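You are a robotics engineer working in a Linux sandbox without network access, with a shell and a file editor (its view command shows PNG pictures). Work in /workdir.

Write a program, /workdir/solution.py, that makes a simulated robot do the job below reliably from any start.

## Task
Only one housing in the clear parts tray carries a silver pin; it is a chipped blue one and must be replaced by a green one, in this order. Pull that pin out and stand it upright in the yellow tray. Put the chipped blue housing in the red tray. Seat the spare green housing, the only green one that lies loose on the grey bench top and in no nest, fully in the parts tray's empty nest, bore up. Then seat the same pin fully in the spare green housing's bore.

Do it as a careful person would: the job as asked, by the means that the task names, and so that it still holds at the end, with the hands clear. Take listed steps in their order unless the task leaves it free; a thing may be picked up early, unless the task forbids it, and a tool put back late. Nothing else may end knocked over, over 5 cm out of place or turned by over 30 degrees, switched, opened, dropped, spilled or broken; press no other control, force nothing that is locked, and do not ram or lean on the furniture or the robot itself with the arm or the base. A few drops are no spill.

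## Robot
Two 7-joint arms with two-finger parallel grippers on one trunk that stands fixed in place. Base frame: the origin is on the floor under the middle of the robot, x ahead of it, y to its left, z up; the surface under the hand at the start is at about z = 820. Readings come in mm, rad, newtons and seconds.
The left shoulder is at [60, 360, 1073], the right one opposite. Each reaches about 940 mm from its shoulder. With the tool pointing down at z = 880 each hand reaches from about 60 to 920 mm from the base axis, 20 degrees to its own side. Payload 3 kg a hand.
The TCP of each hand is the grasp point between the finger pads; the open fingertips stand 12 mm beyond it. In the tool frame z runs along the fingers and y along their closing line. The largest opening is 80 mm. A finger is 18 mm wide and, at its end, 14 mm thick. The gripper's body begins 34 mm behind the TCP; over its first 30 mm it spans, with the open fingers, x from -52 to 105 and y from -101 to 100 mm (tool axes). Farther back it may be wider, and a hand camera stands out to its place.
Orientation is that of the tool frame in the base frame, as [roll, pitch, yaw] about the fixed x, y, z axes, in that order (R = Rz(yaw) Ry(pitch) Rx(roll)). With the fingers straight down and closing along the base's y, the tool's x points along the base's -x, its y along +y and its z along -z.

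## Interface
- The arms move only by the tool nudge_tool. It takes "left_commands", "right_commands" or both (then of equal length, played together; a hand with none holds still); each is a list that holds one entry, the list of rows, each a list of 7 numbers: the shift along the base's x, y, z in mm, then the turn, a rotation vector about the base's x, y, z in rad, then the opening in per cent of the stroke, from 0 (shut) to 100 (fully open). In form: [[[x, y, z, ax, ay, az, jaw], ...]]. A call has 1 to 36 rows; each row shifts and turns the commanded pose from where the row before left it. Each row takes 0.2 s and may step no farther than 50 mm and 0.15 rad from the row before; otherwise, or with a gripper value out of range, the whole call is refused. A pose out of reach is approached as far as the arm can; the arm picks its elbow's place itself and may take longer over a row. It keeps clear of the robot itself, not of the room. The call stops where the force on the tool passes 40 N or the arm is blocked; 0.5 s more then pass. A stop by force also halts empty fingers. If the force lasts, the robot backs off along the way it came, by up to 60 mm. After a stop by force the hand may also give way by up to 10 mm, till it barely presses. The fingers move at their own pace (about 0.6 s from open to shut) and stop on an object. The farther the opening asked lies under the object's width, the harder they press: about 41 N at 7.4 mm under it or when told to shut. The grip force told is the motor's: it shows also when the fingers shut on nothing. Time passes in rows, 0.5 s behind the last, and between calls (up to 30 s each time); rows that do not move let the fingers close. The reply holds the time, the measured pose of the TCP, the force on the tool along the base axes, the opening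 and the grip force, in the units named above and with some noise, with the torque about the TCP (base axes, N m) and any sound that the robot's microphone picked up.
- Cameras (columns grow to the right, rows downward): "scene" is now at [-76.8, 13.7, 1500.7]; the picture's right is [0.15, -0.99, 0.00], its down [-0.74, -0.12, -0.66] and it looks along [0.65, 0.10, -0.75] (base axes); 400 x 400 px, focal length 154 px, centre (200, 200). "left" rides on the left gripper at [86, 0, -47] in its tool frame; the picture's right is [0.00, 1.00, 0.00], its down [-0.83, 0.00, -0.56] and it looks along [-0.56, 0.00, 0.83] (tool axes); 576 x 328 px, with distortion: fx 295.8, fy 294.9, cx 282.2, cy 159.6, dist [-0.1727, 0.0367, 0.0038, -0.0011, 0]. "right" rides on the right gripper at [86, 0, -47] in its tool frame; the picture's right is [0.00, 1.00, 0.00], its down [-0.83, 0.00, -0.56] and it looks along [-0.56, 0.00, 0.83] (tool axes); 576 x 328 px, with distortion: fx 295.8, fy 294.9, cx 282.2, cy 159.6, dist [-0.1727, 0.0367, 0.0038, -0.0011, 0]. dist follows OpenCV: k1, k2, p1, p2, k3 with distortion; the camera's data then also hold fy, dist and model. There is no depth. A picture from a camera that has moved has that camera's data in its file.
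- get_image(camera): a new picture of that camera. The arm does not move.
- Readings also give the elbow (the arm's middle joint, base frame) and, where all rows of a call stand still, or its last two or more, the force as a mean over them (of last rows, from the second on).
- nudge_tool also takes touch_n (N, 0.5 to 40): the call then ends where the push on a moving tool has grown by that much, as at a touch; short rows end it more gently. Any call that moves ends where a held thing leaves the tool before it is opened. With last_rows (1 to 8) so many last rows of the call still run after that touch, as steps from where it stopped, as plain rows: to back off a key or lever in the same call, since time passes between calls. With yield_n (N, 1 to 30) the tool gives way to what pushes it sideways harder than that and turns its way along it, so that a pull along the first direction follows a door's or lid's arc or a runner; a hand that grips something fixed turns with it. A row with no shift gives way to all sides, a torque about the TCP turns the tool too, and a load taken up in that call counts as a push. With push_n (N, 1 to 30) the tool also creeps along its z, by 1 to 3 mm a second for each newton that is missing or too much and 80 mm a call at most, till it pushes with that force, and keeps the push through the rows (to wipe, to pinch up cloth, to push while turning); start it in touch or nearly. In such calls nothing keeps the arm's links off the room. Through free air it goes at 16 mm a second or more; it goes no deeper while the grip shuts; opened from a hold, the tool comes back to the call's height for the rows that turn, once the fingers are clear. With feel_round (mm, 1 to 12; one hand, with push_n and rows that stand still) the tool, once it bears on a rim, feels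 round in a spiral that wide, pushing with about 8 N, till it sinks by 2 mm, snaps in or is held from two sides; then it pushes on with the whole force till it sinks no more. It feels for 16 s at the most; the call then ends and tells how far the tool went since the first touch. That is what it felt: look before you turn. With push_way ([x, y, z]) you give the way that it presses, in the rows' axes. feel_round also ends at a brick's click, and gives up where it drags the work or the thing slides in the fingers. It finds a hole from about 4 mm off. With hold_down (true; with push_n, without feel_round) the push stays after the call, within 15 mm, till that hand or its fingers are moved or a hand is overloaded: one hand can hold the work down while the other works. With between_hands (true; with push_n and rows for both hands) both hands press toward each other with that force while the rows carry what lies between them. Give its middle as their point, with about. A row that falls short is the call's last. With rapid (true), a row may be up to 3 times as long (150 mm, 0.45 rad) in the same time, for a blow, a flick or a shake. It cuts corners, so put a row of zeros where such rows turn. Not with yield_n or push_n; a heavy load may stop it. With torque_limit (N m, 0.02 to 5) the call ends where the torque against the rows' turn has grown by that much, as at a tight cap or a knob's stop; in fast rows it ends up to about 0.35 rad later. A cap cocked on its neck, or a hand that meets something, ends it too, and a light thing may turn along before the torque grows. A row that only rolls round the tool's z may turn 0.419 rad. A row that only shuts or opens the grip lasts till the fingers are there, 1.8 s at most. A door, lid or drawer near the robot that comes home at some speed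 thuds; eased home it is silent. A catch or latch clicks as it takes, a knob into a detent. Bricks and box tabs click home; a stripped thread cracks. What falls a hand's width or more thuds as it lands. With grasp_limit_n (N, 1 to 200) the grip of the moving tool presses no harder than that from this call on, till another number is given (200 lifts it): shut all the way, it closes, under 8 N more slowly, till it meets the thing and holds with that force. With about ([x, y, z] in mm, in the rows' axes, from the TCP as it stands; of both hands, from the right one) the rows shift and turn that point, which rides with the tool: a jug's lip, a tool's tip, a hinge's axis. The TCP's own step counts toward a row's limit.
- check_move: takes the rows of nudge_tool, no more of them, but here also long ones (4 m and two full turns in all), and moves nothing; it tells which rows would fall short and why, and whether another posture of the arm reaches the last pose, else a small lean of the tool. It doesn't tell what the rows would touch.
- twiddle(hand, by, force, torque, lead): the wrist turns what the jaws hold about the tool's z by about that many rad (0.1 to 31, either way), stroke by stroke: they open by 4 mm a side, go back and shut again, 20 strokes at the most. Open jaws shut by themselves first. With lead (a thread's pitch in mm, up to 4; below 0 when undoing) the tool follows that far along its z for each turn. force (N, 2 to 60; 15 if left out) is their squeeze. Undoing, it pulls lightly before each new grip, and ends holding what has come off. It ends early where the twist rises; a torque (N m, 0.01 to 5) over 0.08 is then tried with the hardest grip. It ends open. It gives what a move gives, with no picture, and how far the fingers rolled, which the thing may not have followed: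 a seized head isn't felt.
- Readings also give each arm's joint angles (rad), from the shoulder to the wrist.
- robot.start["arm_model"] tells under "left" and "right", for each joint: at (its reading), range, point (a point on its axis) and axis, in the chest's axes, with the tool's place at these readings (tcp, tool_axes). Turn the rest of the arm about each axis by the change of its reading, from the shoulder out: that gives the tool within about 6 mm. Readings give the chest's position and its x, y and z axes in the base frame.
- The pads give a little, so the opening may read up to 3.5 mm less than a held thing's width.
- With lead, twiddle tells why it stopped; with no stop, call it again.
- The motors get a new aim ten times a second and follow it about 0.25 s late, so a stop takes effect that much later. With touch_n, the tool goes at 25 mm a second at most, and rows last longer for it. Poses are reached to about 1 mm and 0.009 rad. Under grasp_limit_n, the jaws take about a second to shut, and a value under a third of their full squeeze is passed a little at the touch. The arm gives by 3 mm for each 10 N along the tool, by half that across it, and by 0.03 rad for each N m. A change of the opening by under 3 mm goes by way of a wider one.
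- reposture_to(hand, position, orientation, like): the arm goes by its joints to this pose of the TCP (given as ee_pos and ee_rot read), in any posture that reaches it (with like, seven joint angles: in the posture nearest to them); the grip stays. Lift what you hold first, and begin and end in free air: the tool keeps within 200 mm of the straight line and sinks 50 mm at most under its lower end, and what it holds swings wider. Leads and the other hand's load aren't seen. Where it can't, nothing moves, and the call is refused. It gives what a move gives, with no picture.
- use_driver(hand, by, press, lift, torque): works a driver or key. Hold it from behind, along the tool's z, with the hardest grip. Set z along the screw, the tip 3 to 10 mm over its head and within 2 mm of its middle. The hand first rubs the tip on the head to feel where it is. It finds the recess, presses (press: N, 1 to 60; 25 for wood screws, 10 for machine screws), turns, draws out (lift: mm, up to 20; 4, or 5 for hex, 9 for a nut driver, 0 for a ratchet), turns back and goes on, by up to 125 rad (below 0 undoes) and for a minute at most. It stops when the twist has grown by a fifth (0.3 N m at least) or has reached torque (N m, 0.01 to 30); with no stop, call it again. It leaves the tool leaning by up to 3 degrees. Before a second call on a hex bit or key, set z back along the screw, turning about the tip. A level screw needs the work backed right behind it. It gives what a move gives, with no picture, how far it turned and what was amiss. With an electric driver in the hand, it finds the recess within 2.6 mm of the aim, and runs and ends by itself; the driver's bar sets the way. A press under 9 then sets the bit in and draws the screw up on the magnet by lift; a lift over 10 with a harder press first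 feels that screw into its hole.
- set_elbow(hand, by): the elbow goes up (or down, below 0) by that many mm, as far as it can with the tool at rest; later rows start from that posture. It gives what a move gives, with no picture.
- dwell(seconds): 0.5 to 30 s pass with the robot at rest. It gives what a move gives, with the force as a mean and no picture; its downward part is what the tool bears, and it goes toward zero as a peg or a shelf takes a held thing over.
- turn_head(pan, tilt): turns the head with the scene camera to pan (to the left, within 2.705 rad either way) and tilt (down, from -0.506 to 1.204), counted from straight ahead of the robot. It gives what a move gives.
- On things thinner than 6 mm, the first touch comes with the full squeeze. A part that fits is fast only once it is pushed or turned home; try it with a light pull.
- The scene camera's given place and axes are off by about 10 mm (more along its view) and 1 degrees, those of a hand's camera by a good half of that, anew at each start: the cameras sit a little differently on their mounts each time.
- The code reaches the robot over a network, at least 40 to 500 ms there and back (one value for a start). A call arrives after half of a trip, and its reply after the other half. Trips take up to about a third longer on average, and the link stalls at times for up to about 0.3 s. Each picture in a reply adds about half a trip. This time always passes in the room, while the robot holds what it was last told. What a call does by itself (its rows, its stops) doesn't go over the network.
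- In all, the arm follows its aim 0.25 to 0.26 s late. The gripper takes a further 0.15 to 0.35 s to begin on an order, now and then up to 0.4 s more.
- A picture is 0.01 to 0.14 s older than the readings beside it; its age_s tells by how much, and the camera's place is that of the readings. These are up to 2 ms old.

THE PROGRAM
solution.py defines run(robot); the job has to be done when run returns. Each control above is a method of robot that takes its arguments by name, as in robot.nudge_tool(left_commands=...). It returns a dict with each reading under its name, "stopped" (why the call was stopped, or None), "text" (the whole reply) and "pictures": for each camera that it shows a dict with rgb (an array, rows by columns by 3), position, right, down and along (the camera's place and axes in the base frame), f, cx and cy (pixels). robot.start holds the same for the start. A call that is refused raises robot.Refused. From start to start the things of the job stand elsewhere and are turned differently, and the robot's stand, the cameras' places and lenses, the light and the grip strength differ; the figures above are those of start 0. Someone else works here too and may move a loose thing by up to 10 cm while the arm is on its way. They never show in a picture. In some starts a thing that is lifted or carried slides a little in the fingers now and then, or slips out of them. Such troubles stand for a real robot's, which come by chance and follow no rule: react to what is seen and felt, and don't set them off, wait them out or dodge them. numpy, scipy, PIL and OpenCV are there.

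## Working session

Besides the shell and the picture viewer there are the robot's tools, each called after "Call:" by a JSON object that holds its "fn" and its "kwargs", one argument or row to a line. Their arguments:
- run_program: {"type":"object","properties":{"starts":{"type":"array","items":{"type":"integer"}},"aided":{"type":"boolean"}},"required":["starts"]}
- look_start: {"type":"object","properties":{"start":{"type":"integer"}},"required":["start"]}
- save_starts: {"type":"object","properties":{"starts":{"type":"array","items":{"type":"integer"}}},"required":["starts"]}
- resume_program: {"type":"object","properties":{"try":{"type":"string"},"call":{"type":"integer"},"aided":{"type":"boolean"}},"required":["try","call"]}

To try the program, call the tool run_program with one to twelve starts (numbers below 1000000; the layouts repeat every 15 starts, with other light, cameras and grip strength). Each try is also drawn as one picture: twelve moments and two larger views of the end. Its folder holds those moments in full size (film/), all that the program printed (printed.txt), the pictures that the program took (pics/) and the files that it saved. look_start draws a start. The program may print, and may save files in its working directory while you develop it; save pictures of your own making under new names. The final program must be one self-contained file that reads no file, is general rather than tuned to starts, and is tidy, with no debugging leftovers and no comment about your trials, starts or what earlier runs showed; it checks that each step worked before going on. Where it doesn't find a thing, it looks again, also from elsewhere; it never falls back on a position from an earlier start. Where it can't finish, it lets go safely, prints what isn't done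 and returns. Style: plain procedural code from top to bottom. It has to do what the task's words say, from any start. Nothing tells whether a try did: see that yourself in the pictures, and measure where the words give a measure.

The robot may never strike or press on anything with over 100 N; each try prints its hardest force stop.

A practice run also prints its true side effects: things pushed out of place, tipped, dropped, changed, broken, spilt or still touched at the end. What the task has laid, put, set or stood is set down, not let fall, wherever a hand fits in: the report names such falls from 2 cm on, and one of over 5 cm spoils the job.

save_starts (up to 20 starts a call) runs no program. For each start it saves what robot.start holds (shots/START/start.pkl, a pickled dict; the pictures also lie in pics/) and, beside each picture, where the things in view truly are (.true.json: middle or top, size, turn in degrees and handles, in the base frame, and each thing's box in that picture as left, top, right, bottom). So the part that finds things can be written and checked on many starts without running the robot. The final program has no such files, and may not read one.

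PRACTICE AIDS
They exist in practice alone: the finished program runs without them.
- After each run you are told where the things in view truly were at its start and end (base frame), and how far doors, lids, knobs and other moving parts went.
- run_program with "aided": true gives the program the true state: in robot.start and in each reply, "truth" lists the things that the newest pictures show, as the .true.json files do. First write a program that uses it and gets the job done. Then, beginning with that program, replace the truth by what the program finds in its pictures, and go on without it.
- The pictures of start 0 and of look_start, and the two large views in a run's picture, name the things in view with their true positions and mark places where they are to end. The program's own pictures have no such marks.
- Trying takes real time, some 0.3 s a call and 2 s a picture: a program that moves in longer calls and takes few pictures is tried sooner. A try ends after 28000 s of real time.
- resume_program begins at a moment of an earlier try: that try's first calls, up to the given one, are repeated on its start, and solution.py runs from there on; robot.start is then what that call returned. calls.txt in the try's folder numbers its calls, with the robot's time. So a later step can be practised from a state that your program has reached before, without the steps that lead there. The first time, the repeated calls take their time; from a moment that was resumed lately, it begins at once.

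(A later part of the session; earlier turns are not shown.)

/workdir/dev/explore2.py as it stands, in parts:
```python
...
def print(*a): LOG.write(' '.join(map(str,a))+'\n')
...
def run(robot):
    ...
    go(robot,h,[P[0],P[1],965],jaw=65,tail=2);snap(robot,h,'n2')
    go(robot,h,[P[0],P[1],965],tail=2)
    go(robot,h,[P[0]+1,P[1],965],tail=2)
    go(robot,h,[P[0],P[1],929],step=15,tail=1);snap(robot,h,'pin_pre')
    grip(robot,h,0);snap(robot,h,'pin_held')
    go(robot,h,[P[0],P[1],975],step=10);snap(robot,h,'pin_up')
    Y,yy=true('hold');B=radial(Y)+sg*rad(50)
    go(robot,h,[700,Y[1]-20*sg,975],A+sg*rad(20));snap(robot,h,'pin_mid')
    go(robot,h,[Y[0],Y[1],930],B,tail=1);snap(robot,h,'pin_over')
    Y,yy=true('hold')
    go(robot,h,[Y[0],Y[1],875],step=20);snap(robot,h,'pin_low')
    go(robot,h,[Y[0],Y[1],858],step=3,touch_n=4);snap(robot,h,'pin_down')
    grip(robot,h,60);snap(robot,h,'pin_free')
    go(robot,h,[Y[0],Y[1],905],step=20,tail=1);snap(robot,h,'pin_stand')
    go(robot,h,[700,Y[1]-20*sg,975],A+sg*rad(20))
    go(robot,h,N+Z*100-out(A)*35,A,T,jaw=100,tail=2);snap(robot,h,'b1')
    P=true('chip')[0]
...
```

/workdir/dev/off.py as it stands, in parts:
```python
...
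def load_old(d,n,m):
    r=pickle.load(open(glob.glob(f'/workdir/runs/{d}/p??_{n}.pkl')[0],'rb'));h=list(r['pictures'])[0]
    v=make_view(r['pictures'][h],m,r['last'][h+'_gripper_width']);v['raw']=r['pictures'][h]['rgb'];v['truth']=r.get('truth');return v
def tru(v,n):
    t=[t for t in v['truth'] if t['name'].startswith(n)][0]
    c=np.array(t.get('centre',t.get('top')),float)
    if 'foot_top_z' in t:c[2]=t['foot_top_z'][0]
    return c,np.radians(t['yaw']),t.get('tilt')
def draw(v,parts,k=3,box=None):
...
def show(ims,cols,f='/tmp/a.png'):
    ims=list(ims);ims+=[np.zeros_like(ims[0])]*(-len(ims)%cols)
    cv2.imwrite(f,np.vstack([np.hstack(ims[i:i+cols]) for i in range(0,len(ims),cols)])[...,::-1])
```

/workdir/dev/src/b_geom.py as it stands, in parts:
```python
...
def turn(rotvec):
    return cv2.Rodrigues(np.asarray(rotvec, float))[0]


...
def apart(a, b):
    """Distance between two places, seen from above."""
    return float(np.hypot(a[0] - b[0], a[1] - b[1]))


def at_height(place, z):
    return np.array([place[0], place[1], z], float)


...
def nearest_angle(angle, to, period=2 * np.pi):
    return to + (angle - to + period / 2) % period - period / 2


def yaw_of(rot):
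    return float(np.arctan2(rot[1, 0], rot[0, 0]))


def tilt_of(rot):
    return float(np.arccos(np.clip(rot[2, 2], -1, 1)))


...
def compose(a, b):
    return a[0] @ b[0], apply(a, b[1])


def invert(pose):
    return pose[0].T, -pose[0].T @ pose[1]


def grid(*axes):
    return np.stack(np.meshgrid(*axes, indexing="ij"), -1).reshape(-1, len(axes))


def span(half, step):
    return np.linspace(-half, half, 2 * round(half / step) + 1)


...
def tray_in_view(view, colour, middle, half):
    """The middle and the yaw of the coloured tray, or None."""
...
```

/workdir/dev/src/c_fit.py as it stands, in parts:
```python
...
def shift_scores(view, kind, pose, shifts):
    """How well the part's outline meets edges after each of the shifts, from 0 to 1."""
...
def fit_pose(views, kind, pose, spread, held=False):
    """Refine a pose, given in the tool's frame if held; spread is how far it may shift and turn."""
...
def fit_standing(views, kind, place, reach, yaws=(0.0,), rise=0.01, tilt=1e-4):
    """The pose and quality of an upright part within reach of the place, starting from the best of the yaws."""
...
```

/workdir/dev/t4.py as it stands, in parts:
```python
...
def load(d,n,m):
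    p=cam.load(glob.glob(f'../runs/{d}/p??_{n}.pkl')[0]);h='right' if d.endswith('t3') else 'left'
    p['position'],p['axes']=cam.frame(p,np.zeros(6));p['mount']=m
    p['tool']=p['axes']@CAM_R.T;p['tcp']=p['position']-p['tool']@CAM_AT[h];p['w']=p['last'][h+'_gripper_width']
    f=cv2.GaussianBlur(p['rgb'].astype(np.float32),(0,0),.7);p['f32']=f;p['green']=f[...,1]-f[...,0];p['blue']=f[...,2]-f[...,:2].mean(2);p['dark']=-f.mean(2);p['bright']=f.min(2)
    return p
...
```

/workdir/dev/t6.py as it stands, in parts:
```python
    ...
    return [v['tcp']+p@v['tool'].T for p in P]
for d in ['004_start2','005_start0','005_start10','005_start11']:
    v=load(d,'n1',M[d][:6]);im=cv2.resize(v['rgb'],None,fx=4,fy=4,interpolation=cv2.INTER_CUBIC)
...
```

View /tmp/a.png

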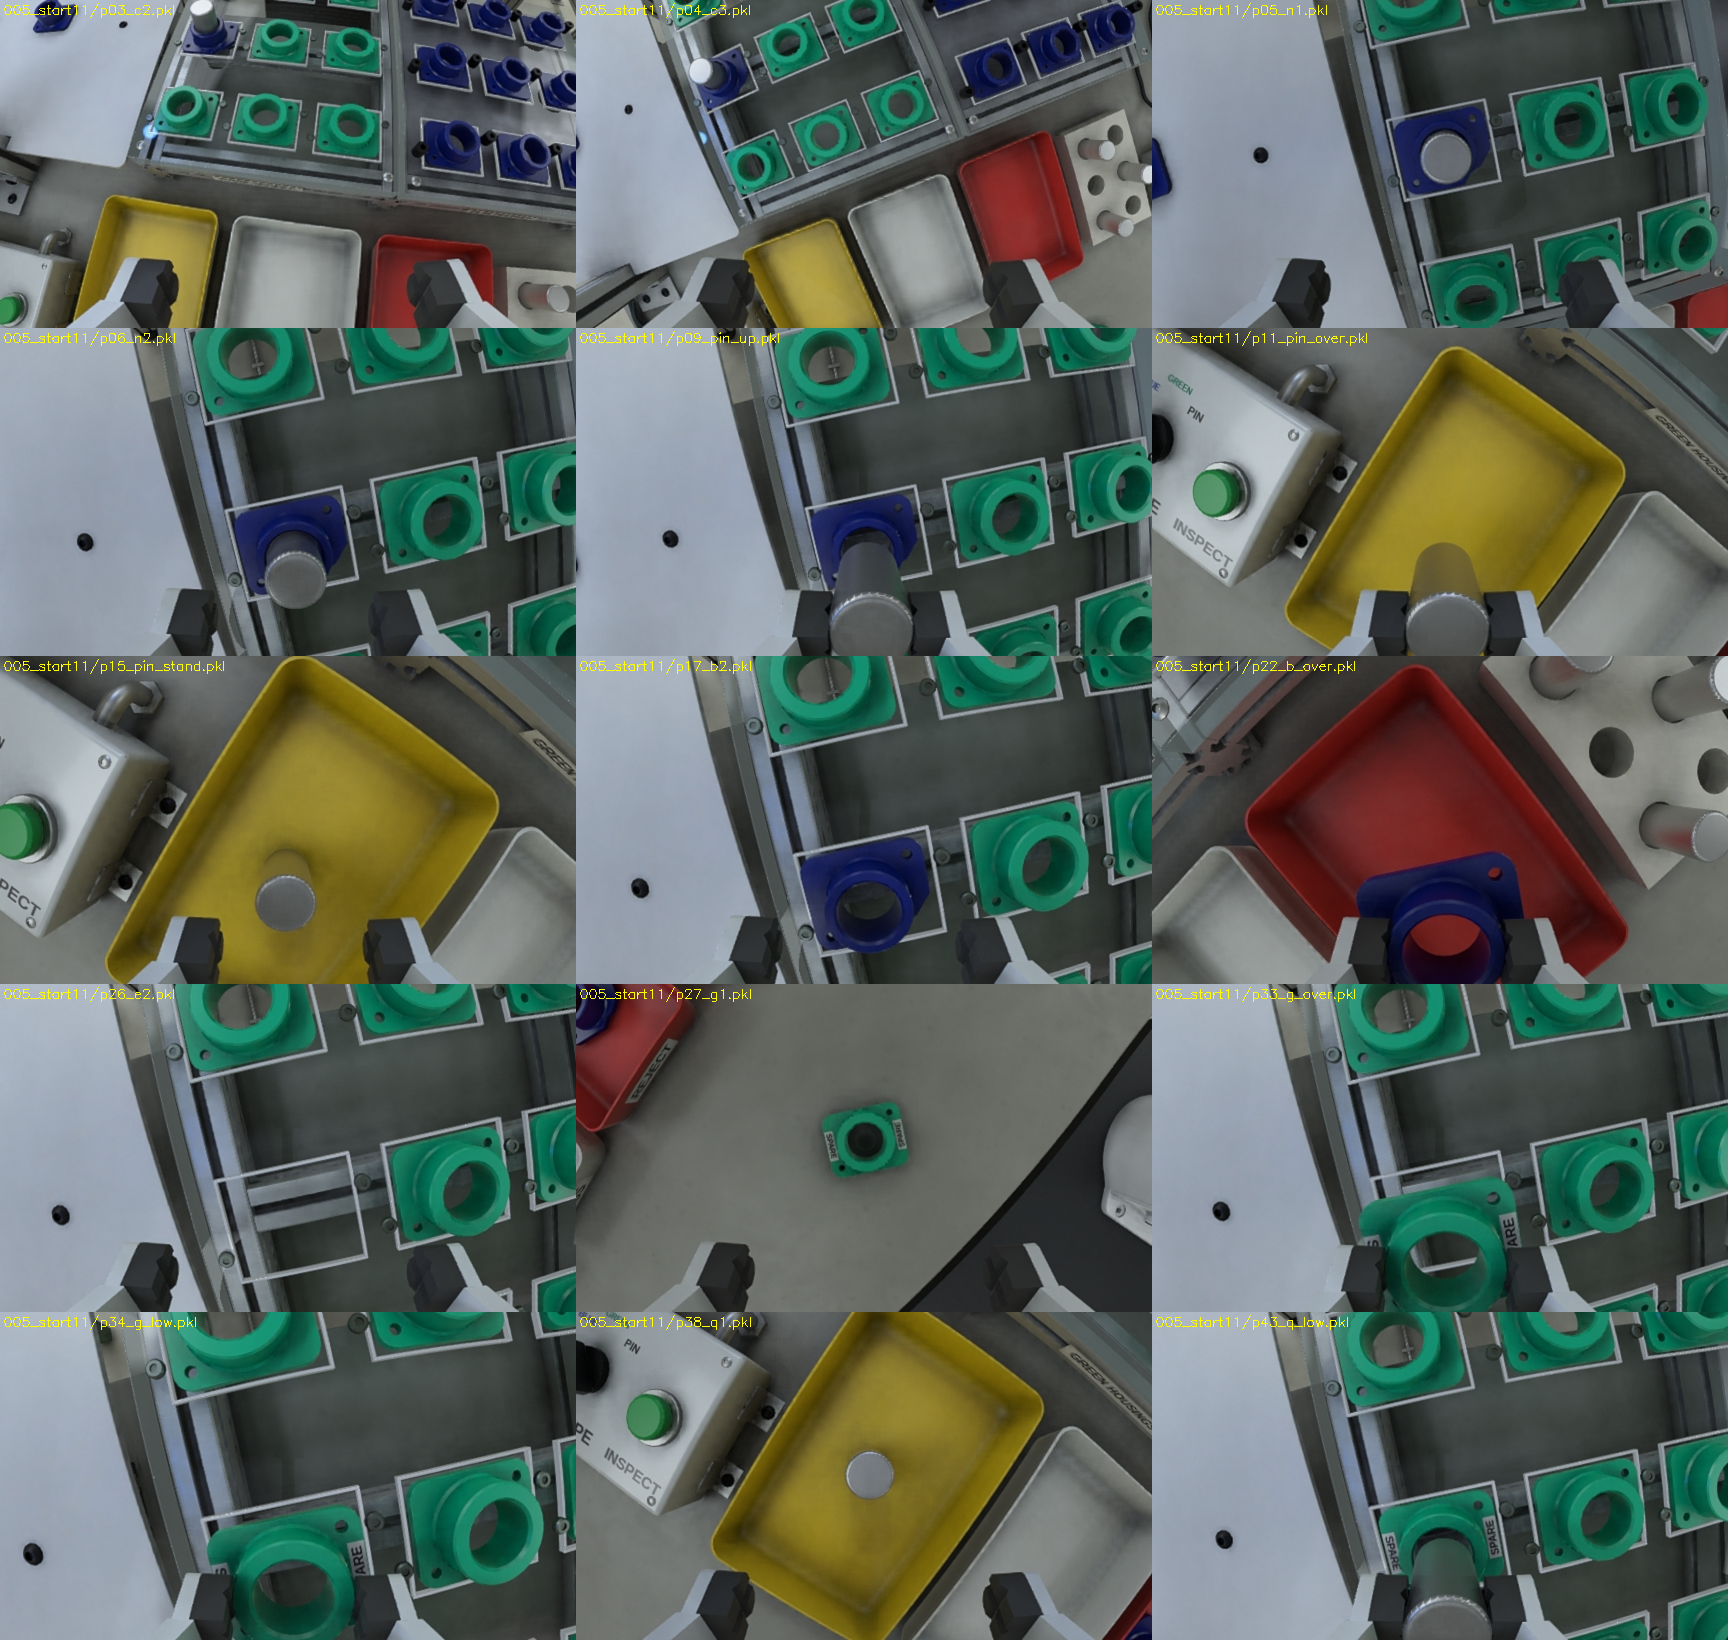

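```bash
cd /workdir/dev; cat > t8.py <<'E'
from off import *
M=pickle.load(open('m3.pkl','rb'));ims=[]
def lean_rot(l): 
    return np.column_stack([[np.cos(l),0,np.sin(l)],[0,-1,0],[np.sin(l),0,-np.cos(l)]])
R=lean_rot(np.radians(28))
for d in M:
    m=M[d]
    for n,kind,name,h in [('pin_up','pin','short',42),('pin_over','pin','short',42),('q_up','pin','short',41),('q_over','pin','short',41),('q_low','pin','short',41),('b_up','blue','chip',22),('b_over','blue','chip',22),('g_up','green','spare',21),('g_mid','green','spare',21),('g_over','green','spare',21),('g_low','green','spare',21)]:
        try: v=load_old(d,n,m);c,yaw,tilt=tru(v,name)
        except Exception as e: continue
        if apart(c,v['tool'][1])>20: continue
        T=v['tool']
        best=None;t=time.time()
        shifts=grid(span(2,1.),span(2,1.),np.arange(-14,4,1.))
        p0=(turn(UP*yaw),T[1]-UP*h)
        s=shift_scores(v,kind,p0,shifts)
        p0=(p0[0],p0[1]+shifts[s.argmax()])
        p,q=fit_pose([v],kind,compose(invert(T),p0),[3,1,3,.01,.1,.05],held=True)
        w=compose(T,p)
        print(d,n,'err',w[1]-c,'tilt %.1f/%s'%(np.degrees(tilt_of(w[0])),tilt),'yaw %.1f'%np.degrees(nearest_angle(yaw_of(w[0])-yaw,0,np.pi)),'intool',p[1],'q %.2f %.2fs'%(q,time.time()-t))
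        if d in('004_start2','005_start11'):ims.append(draw(v,[(kind,w)],2,190))
show(ims,6)
E
python3 t8.py
```

```text
004_start2 pin_up err [ 0.25 -0.17  0.74] tilt 0.9/0 yaw -0.3 intool [-19.16  -0.1   36.63] q 0.88 0.10s
004_start2 pin_over err [-0.31 -0.39  0.31] tilt 1.0/0 yaw -0.6 intool [-19.87  -0.03  36.94] q 0.96 0.09s
004_start2 q_up err [-0.42 -0.9  -0.65] tilt 1.1/1 yaw 0.2 intool [-19.5    0.45  34.74] q 0.93 0.09s
004_start2 q_over err [ 0.43 -0.37  0.59] tilt 1.0/1 yaw 0.7 intool [-18.03   0.37  33.72] q 0.99 0.08s
004_start2 q_low err [ 0.07 -0.35  0.75] tilt 1.1/1 yaw 0.9 intool [-18.37   0.4   34.04] q 0.98 0.12s
004_start2 b_up err [-0.4   0.08 -0.47] tilt 0.2/0 yaw -0.4 intool [-10.61  -0.08  20.84] q 0.81 0.10s
004_start2 b_over err [-0.4  -0.36  1.37] tilt 2.2/2 yaw 0.0 intool [-11.26   0.    22.38] q 0.97 0.08s
004_start2 g_up err [-0.57 -0.39  0.14] tilt 0.2/0 yaw 0.5 intool [-9.58 -0.05 21.36] q 0.90 0.09s
004_start2 g_mid err [-0.36 -0.41  0.87] tilt 1.4/1 yaw -0.3 intool [-11.91  -0.11  25.18] q 0.87 0.10s
004_start2 g_over err [-1.06 -0.18  2.53] tilt 4.1/4 yaw 0.2 intool [-14.64   0.    30.02] q 0.86 0.10s
004_start2 g_low err [-1.07 -0.01  2.43] tilt 3.7/4 yaw -0.2 intool [-14.73   0.09  30.14] q 0.87 0.09s
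005_start0 g_up err [ -7.01  -0.42 137.5 ] tilt 7.7/0 yaw 15.5 intool [-14.11   0.53  30.88] q 0.08 0.10s
005_start3 pin_up err [ 0.02 -0.05  0.61] tilt 0.9/0 yaw -1.6 intool [-14.74  -0.53  38.37] q 0.96 0.07s
005_start3 b_up err [-0.99 -0.26 -1.1 ] tilt 0.7/0 yaw -0.2 intool [-12.13  -0.03  21.84] q 0.93 0.09s
005_start3 b_over err [ 0.49 -0.15 -0.21] tilt 0.4/0 yaw 0.2 intool [-11.53  -0.05  21.53] q 0.97 0.08s
005_start3 g_up err [-10.68  13.3  129.4 ] tilt 0.0/0 yaw 0.0 intool [-11.89   0.91  30.79] q 0.00 0.05s
005_start11 pin_up err [ 0.19 -0.41  0.43] tilt 0.9/0 yaw -0.4 intool [-16.17   0.01  39.79] q 0.90 0.14s
005_start11 pin_over err [-0.67 -0.22 -0.92] tilt 1.0/0 yaw -1.1 intool [-16.95  -0.02  40.32] q 0.93 0.12s
005_start11 q_up err [-0.35 -1.32 -1.69] tilt 1.3/0 yaw -1.4 intool [-20.14  -0.03  36.37] q 0.93 0.08s
005_start11 q_over err [ 0.38 -0.46  0.87] tilt 0.7/0 yaw -0.9 intool [-18.42  -0.11  34.91] q 0.94 0.11s
005_start11 q_low err [ 0.51 -1.1  -0.14] tilt 0.9/0 yaw -1.0 intool [-18.8   -0.09  35.3 ] q 0.91 0.11s
005_start11 b_up err [ 0.06 -0.39  0.28] tilt 1.2/1 yaw 0.2 intool [-10.28   0.07  21.73] q 0.79 0.12s
005_start11 b_over err [-0.34 -0.62  1.29] tilt 0.8/1 yaw 0.0 intool [-9.89  0.01 21.51] q 0.97 0.08s
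005_start11 g_up err [ 0.05 -0.42  0.02] tilt 0.3/0 yaw 0.2 intool [-8.31  0.01 18.95] q 0.87 0.08s
005_start11 g_mid err [-0.58 -0.73 -0.02] tilt 0.6/0 yaw 0.3 intool [-8.48 -0.02 19.06] q 0.91 0.09s
005_start11 g_over err [-0.64  0.16  1.42] tilt 1.7/2 yaw -0.1 intool [-11.71  -0.08  24.95] q 0.89 0.09s
005_start11 g_low err [-0.46 -0.1   1.3 ] tilt 1.8/2 yaw 0.0 intool [-11.74  -0.07  24.94] q 0.88 0.10s
```

View /tmp/a.png

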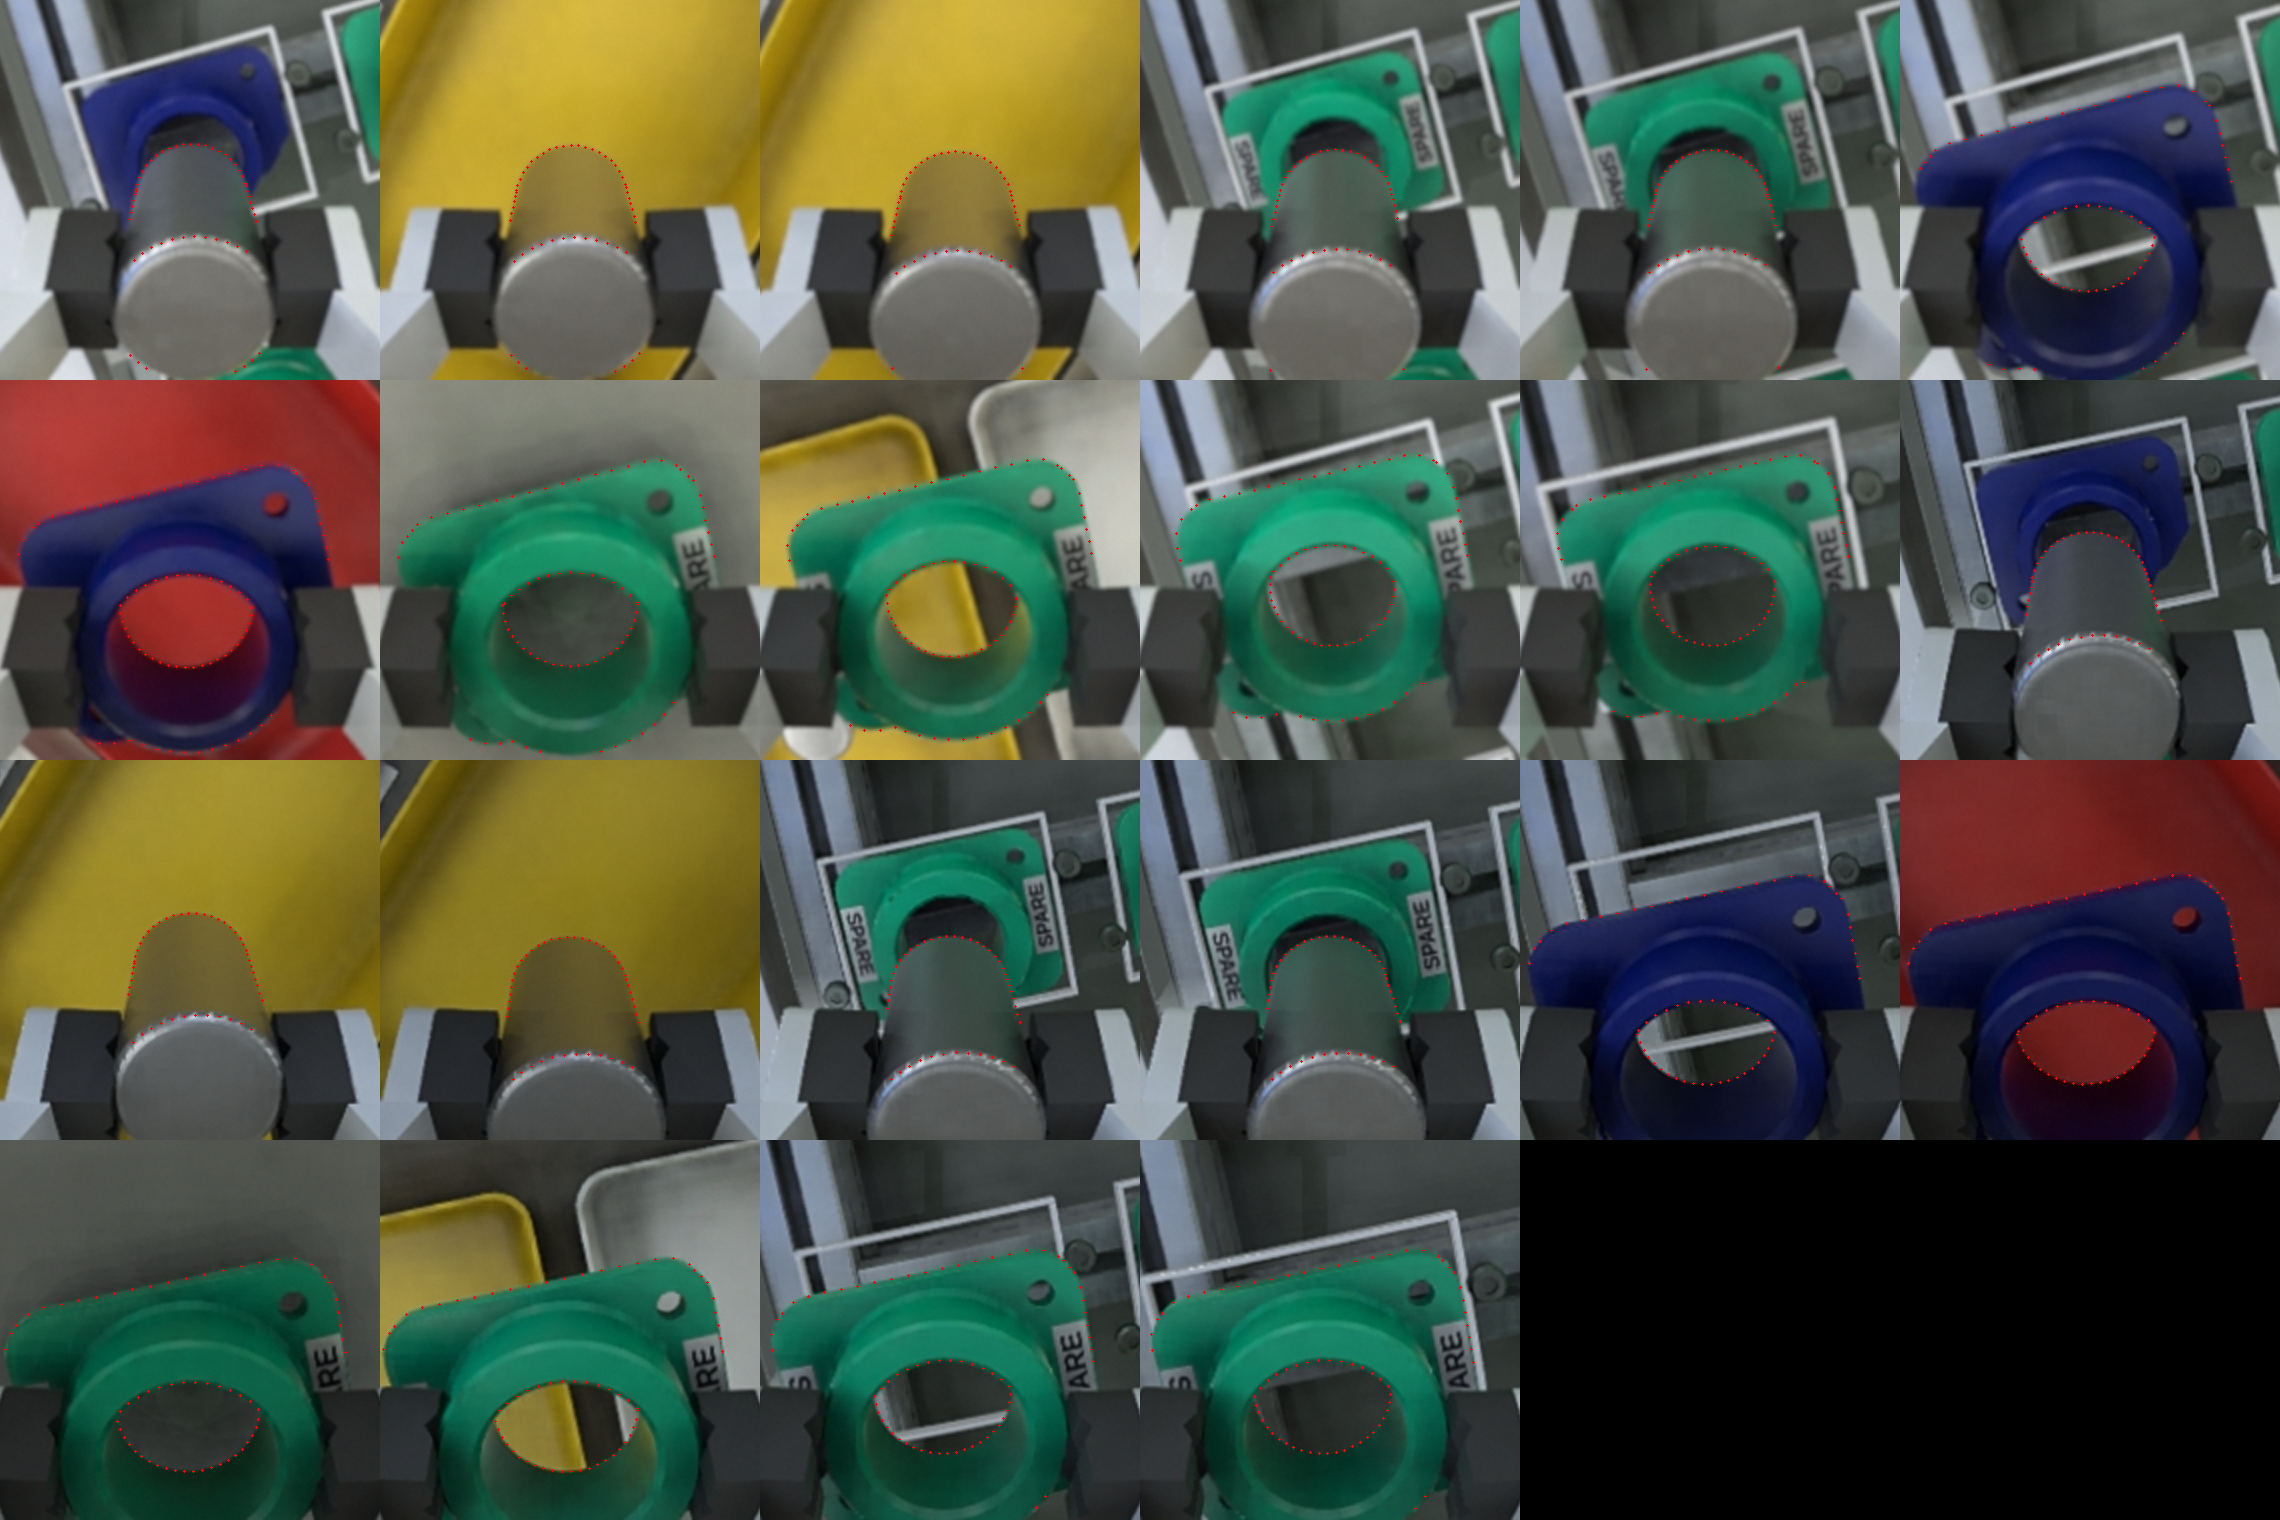

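```bash
cd /workdir/dev; cat > t9.py <<'E'
from off import *
M=pickle.load(open('m3.pkl','rb'));ims=[]
for d in M:
    m=M[d]
    for ns,kind,name,z in [(['pin_stand'],'pin','short',823.5),(['q1'],'pin','short',823.5),(['q2'],'pin','short',823.5),(['q1','q2'],'pin','short',823.5),(['g1'],'green','spare',820),(['g2'],'green','spare',820),(['g1','g2'],'green','spare',820),(['g_in2'],'green','spare',887),(['g_in'],'green','spare',887),(['b_lies'],'blue','chip',823.5),(['b1','b2'],'blue','chip',887),(['q_in2'],'seated pin','short',887),(['q_in'],'seated pin','short',887),(['e1'],'nest','middle',887),(['e2'],'nest','middle',887),(['e1','e2'],'nest','middle',887)]:
        try: V=[load_old(d,n,m) for n in ns];c,yaw,tilt=tru(V[-1],name)
        except Exception as e: continue
        if abs(c[2]-z)>3 or (tilt or 0)>5: continue
        t=time.time()
        p,q=fit_standing(V,kind,at_height(c+[3,-4,0],z),10,[0] if 'pin' in kind else np.radians(np.arange(0,180,15)),rise=3 if len(V)>1 else .01)
        print(d,ns,'true z',c[2],'err',p[1]-c,'yaw %.1f'%np.degrees(nearest_angle(yaw_of(p[0])-yaw,0,np.pi)),'q %.2f %.2fs'%(q,time.time()-t))
        if d in('005_start11',):ims.append(draw(V[-1],[(kind,p)],2,190))
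    for n,col,name in [('c2','yellow','hold'),('c2','red','reject'),('c3','yellow','hold'),('c3','red','reject'),('pin_over','yellow','hold'),('b_over','red','reject'),('q1','yellow','hold')]:
        try: v=load_old(d,n,m);c,yaw,tilt=tru(v,name)
        except Exception as e: continue
        t=time.time();r=tray_in_view(v,col,c+[20,30,0],200)
        print(d,n,col,r and (r[0]-c,np.degrees(nearest_angle(r[1]-yaw-np.pi/2,0,np.pi)).round()),'%.2f'%(time.time()-t))
show(ims,6)
E
python3 t9.py
```

```text
004_start2 ['pin_stand'] true z 824.0 err [-0.76 -0.98 -0.5 ] yaw 70.9 q 0.67 0.11s
004_start2 ['q1'] true z 824.0 err [-0.38 -0.69 -0.5 ] yaw 61.7 q 0.95 0.10s
004_start2 ['q2'] true z 824.0 err [-0.75 -0.86 -0.5 ] yaw 67.5 q 0.69 0.11s
004_start2 ['q1', 'q2'] true z 824.0 err [-0.31 -0.66  0.78] yaw 88.9 q 0.72 0.19s
004_start2 ['g1'] true z 820.0 err [ 0.44 -0.54 -0.  ] yaw -0.2 q 0.64 0.28s
004_start2 ['g2'] true z 820.0 err [-0.35 -0.79 -0.  ] yaw -0.3 q 0.75 0.27s
004_start2 ['g1', 'g2'] true z 820.0 err [ 0.2  -0.6   1.14] yaw 0.1 q 0.64 0.69s
004_start2 ['g_in2'] true z 887.0 err [ 0.76 -0.07  0.  ] yaw 0.1 q 0.62 0.29s
004_start2 ['g_in'] true z 887.0 err [ 0.2  -0.07  0.  ] yaw 0.3 q 0.75 0.28s
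004_start2 ['b_lies'] true z 824.0 err [-0.22 -0.73 -0.5 ] yaw -0.3 q 0.78 0.32s
004_start2 ['b1', 'b2'] true z 887.0 err [ 0.07 -0.64  0.6 ] yaw -0.0 q 0.66 0.60s
004_start2 ['e1'] true z 887.0 err [ 0.42 -0.66  0.  ] yaw 0.3 q 0.75 0.20s
004_start2 ['e2'] true z 887.0 err [ 0.57 -0.77  0.  ] yaw 0.2 q 0.75 0.18s
004_start2 ['e1', 'e2'] true z 887.0 err [ 0.4  -0.76  1.36] yaw 0.1 q 0.96 0.33s
004_start2 c2 yellow None 0.13
004_start2 c2 red None 0.12
004_start2 c3 yellow (array([12., -6.,  1.]), np.float64(0.0)) 0.14
004_start2 c3 red (array([8., 2., 3.]), np.float64(0.0)) 0.12
004_start2 pin_over yellow (array([0., 2., 1.]), np.float64(0.0)) 0.11
004_start2 b_over red (array([ 0., -2.,  3.]), np.float64(0.0)) 0.12
004_start2 q1 yellow (array([ 0., -2.,  1.]), np.float64(0.0)) 0.12
005_start0 ['g1'] true z 820.0 err [0.61 0.34 0.  ] yaw 0.4 q 0.73 0.34s
005_start0 ['g2'] true z 820.0 err [0.67 0.14 0.  ] yaw 0.5 q 0.73 0.30s
005_start0 ['g1', 'g2'] true z 820.0 err [0.66 0.26 0.13] yaw 0.4 q 0.75 0.63s
005_start0 ['b1', 'b2'] true z 887.0 err [0.4  0.49 0.17] yaw 0.1 q 0.47 0.58s
005_start0 ['e1'] true z 887.0 err [0.39 0.48 0.  ] yaw 0.7 q 0.78 0.21s
005_start0 ['e2'] true z 887.0 err [ 1.05 -0.21  0.  ] yaw 0.0 q 0.49 0.21s
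005_start0 ['e1', 'e2'] true z 887.0 err [0.62 0.21 1.39] yaw 0.2 q 0.79 0.33s
005_start0 c2 yellow None 0.12
005_start0 c2 red (array([4., 2., 3.]), np.float64(0.0)) 0.12
005_start0 c3 yellow None 0.13
005_start0 c3 red (array([4., 2., 3.]), np.float64(0.0)) 0.12
005_start0 pin_over yellow (array([ 0., -2.,  0.]), np.float64(-2.0)) 0.13
005_start0 b_over red (array([ 0., -2.,  3.]), np.float64(0.0)) 0.13
005_start3 ['g1'] true z 820.0 err [-0.46 -0.4  -0.  ] yaw 0.2 q 0.72 0.30s
005_start3 ['g2'] true z 820.0 err [-0.38 -0.1  -0.  ] yaw 0.2 q 0.73 0.31s
005_start3 ['g1', 'g2'] true z 820.0 err [-0.58 -0.28 -0.8 ] yaw 0.2 q 0.72 0.59s
005_start3 ['b_lies'] true z 824.0 err [-0.02  0.21 -0.5 ] yaw 0.1 q 0.84 0.29s
005_start3 ['b1', 'b2'] true z 887.0 err [-0.46 -0.45 -1.15] yaw 0.4 q 0.74 0.58s
005_start3 ['e1'] true z 887.0 err [-0.1  -0.37  0.  ] yaw -0.0 q 0.94 0.19s
005_start3 ['e2'] true z 887.0 err [ 0.6  -0.06  0.  ] yaw 0.1 q 0.75 0.19s
005_start3 ['e1', 'e2'] true z 887.0 err [ 0.12 -0.24  0.44] yaw -0.0 q 0.83 0.33s
005_start3 c2 yellow None 0.13
005_start3 c2 red None 0.12
005_start3 c3 yellow None 0.14
005_start3 c3 red None 0.13
005_start3 pin_over yellow None 0.12
005_start3 b_over red (array([ 0., -2.,  3.]), np.float64(0.0)) 0.15
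005_start5 ['g1'] true z 820.0 err [-0.46  0.12  0.  ] yaw 0.4 q 0.46 0.31s
005_start5 ['g2'] true z 820.0 err [-0.74  0.28  0.  ] yaw 0.4 q 0.74 0.29s
005_start5 ['g1', 'g2'] true z 820.0 err [-0.55  0.2   0.88] yaw 0.4 q 0.62 0.66s
005_start5 ['b1', 'b2'] true z 887.0 err [-0.67  0.18  0.73] yaw -0.0 q 0.47 0.54s
005_start5 ['e1'] true z 887.0 err [-0.97  0.16  0.  ] yaw 0.1 q 0.51 0.22s
005_start5 ['e2'] true z 887.0 err [-0.08  0.21  0.  ] yaw 0.1 q 0.49 0.26s
005_start5 ['e1', 'e2'] true z 887.0 err [-0.43 -0.05  1.75] yaw 0.0 q 0.90 0.38s
005_start5 c2 yellow None 0.13
005_start5 c2 red (array([ 0., -2.,  3.]), np.float64(0.0)) 0.13
005_start5 c3 yellow None 0.12
005_start5 c3 red (array([ 0., -2.,  3.]), np.float64(0.0)) 0.15
005_start5 pin_over yellow (array([0., 2., 1.]), np.float64(-2.0)) 0.13
005_start5 b_over red (array([ 0., -2.,  3.]), np.float64(0.0)) 0.13
005_start5 q1 yellow (array([  8., -14.,   1.]), np.float64(-2.0)) 0.13
005_start9 ['g1'] true z 820.0 err [ 0.55 -0.26 -0.  ] yaw -0.5 q 0.79 0.29s
005_start9 ['g2'] true z 820.0 err [ 0.39 -0.38  0.  ] yaw -0.8 q 0.68 0.23s
005_start9 ['g1', 'g2'] true z 820.0 err [ 0.5  -0.35 -0.07] yaw -0.7 q 0.75 0.51s
005_start9 ['b1', 'b2'] true z 887.0 err [0.23 0.38 0.22] yaw -0.0 q 0.50 0.51s
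005_start9 ['e1'] true z 887.0 err [-0.47  0.85  0.  ] yaw 0.1 q 0.78 0.13s
005_start9 ['e2'] true z 887.0 err [-0.68  0.75  0.  ] yaw -0.0 q 0.51 0.21s
005_start9 ['e1', 'e2'] true z 887.0 err [-0.46  0.74  2.26] yaw 0.0 q 0.98 0.34s
005_start9 c2 yellow (array([ 0., -2.,  1.]), np.float64(0.0)) 0.13
005_start9 c2 red (array([ 4., -2.,  3.]), np.float64(0.0)) 0.14
005_start9 c3 yellow (array([ 0., -2.,  1.]), np.float64(0.0)) 0.13
005_start9 c3 red (array([ 0., -2.,  3.]), np.float64(0.0)) 0.19
005_start9 pin_over yellow (array([ 0., -2.,  1.]), np.float64(0.0)) 0.14
005_start9 b_over red (array([0., 2., 3.]), np.float64(0.0)) 0.13
005_start10 ['g1'] true z 820.0 err [-0.87 -0.2  -0.  ] yaw 0.3 q 0.80 0.32s
005_start10 ['g2'] true z 820.0 err [-0.83 -0.53  0.  ] yaw 0.4 q 0.91 0.28s
005_start10 ['g1', 'g2'] true z 820.0 err [-0.86 -0.31 -0.06] yaw 0.2 q 0.85 0.97s
005_start10 ['b1', 'b2'] true z 887.0 err [-0.23 -0.31  0.41] yaw 0.0 q 0.48 0.58s
005_start10 ['e1'] true z 887.0 err [-0.9  -0.31  0.  ] yaw 0.0 q 0.75 0.24s
005_start10 ['e2'] true z 887.0 err [ 0.   -0.59  0.  ] yaw -0.0 q 0.69 0.19s
005_start10 ['e1', 'e2'] true z 887.0 err [-0.43 -0.46  1.06] yaw 0.0 q 0.84 0.33s
005_start10 c2 yellow (array([ 4., -2.,  1.]), np.float64(0.0)) 0.16
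005_start10 c2 red (array([ 4., -2.,  3.]), np.float64(0.0)) 0.14
005_start10 c3 yellow (array([ 4., -2.,  1.]), np.float64(0.0)) 0.14
005_start10 c3 red (array([ 0., -2.,  3.]), np.float64(0.0)) 0.12
005_start10 pin_over yellow (array([0., 2., 1.]), np.float64(0.0)) 0.13
005_start10 b_over red (array([ 0., -2.,  3.]), np.float64(0.0)) 0.13
005_start11 ['pin_stand'] true z 824.0 err [-0.04 -0.8  -0.5 ] yaw 63.5 q 0.71 0.11s
005_start11 ['q1'] true z 824.0 err [ 0.24 -0.97 -0.5 ] yaw 29.3 q 0.78 0.27s
005_start11 ['q2'] true z 824.0 err [-0.32 -0.99 -0.5 ] yaw 65.8 q 0.71 0.11s
005_start11 ['q1', 'q2'] true z 824.0 err [ 0.58 -0.29  1.91] yaw 59.0 q 0.64 0.20s
005_start11 ['g1'] true z 820.0 err [ 0.44 -0.51  0.  ] yaw 0.1 q 0.69 0.28s
005_start11 ['g2'] true z 820.0 err [ 0.07 -0.28  0.  ] yaw 0.1 q 0.77 0.31s
005_start11 ['g1', 'g2'] true z 820.0 err [ 0.32 -0.51  0.68] yaw 0.1 q 0.72 0.57s
005_start11 ['g_in2'] true z 887.0 err [-0.38 -0.86  0.  ] yaw 0.0 q 0.62 0.42s
005_start11 ['g_in'] true z 887.0 err [-0.15 -0.73  0.  ] yaw 0.1 q 0.78 0.28s
005_start11 ['b_lies'] true z 824.0 err [ 0.14 -0.31 -0.5 ] yaw -0.4 q 0.77 0.28s
005_start11 ['b1', 'b2'] true z 887.0 err [ 0.32 -0.75  0.31] yaw -0.2 q 0.69 0.52s
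005_start11 ['q_in2'] true z 887.0 err [ 0.57 -0.24 -0.  ] yaw -76.1 q 1.00 0.09s
005_start11 ['q_in'] true z 887.0 err [-0.13 -0.33 -0.  ] yaw 85.2 q 0.96 0.10s
005_start11 ['e1'] true z 887.0 err [ 0.69 -0.47  0.  ] yaw 0.2 q 0.82 0.16s
005_start11 ['e2'] true z 887.0 err [ 0.95 -0.64  0.  ] yaw 0.2 q 0.78 0.19s
005_start11 ['e1', 'e2'] true z 887.0 err [ 0.74 -0.53  1.46] yaw 0.1 q 0.87 0.32s
005_start11 c2 yellow (array([ 4., -2.,  1.]), np.float64(0.0)) 0.13
005_start11 c2 red None 0.13
005_start11 c3 yellow (array([ 4., -2.,  1.]), np.float64(0.0)) 0.13
005_start11 c3 red (array([ 4., -2.,  3.]), np.float64(0.0)) 0.13
005_start11 pin_over yellow (array([0., 2., 1.]), np.float64(0.0)) 0.13
005_start11 b_over red (array([ 0., -2.,  3.]), np.float64(0.0)) 0.14
005_start11 q1 yellow (array([ 0., -2.,  1.]), np.float64(0.0)) 0.12
```

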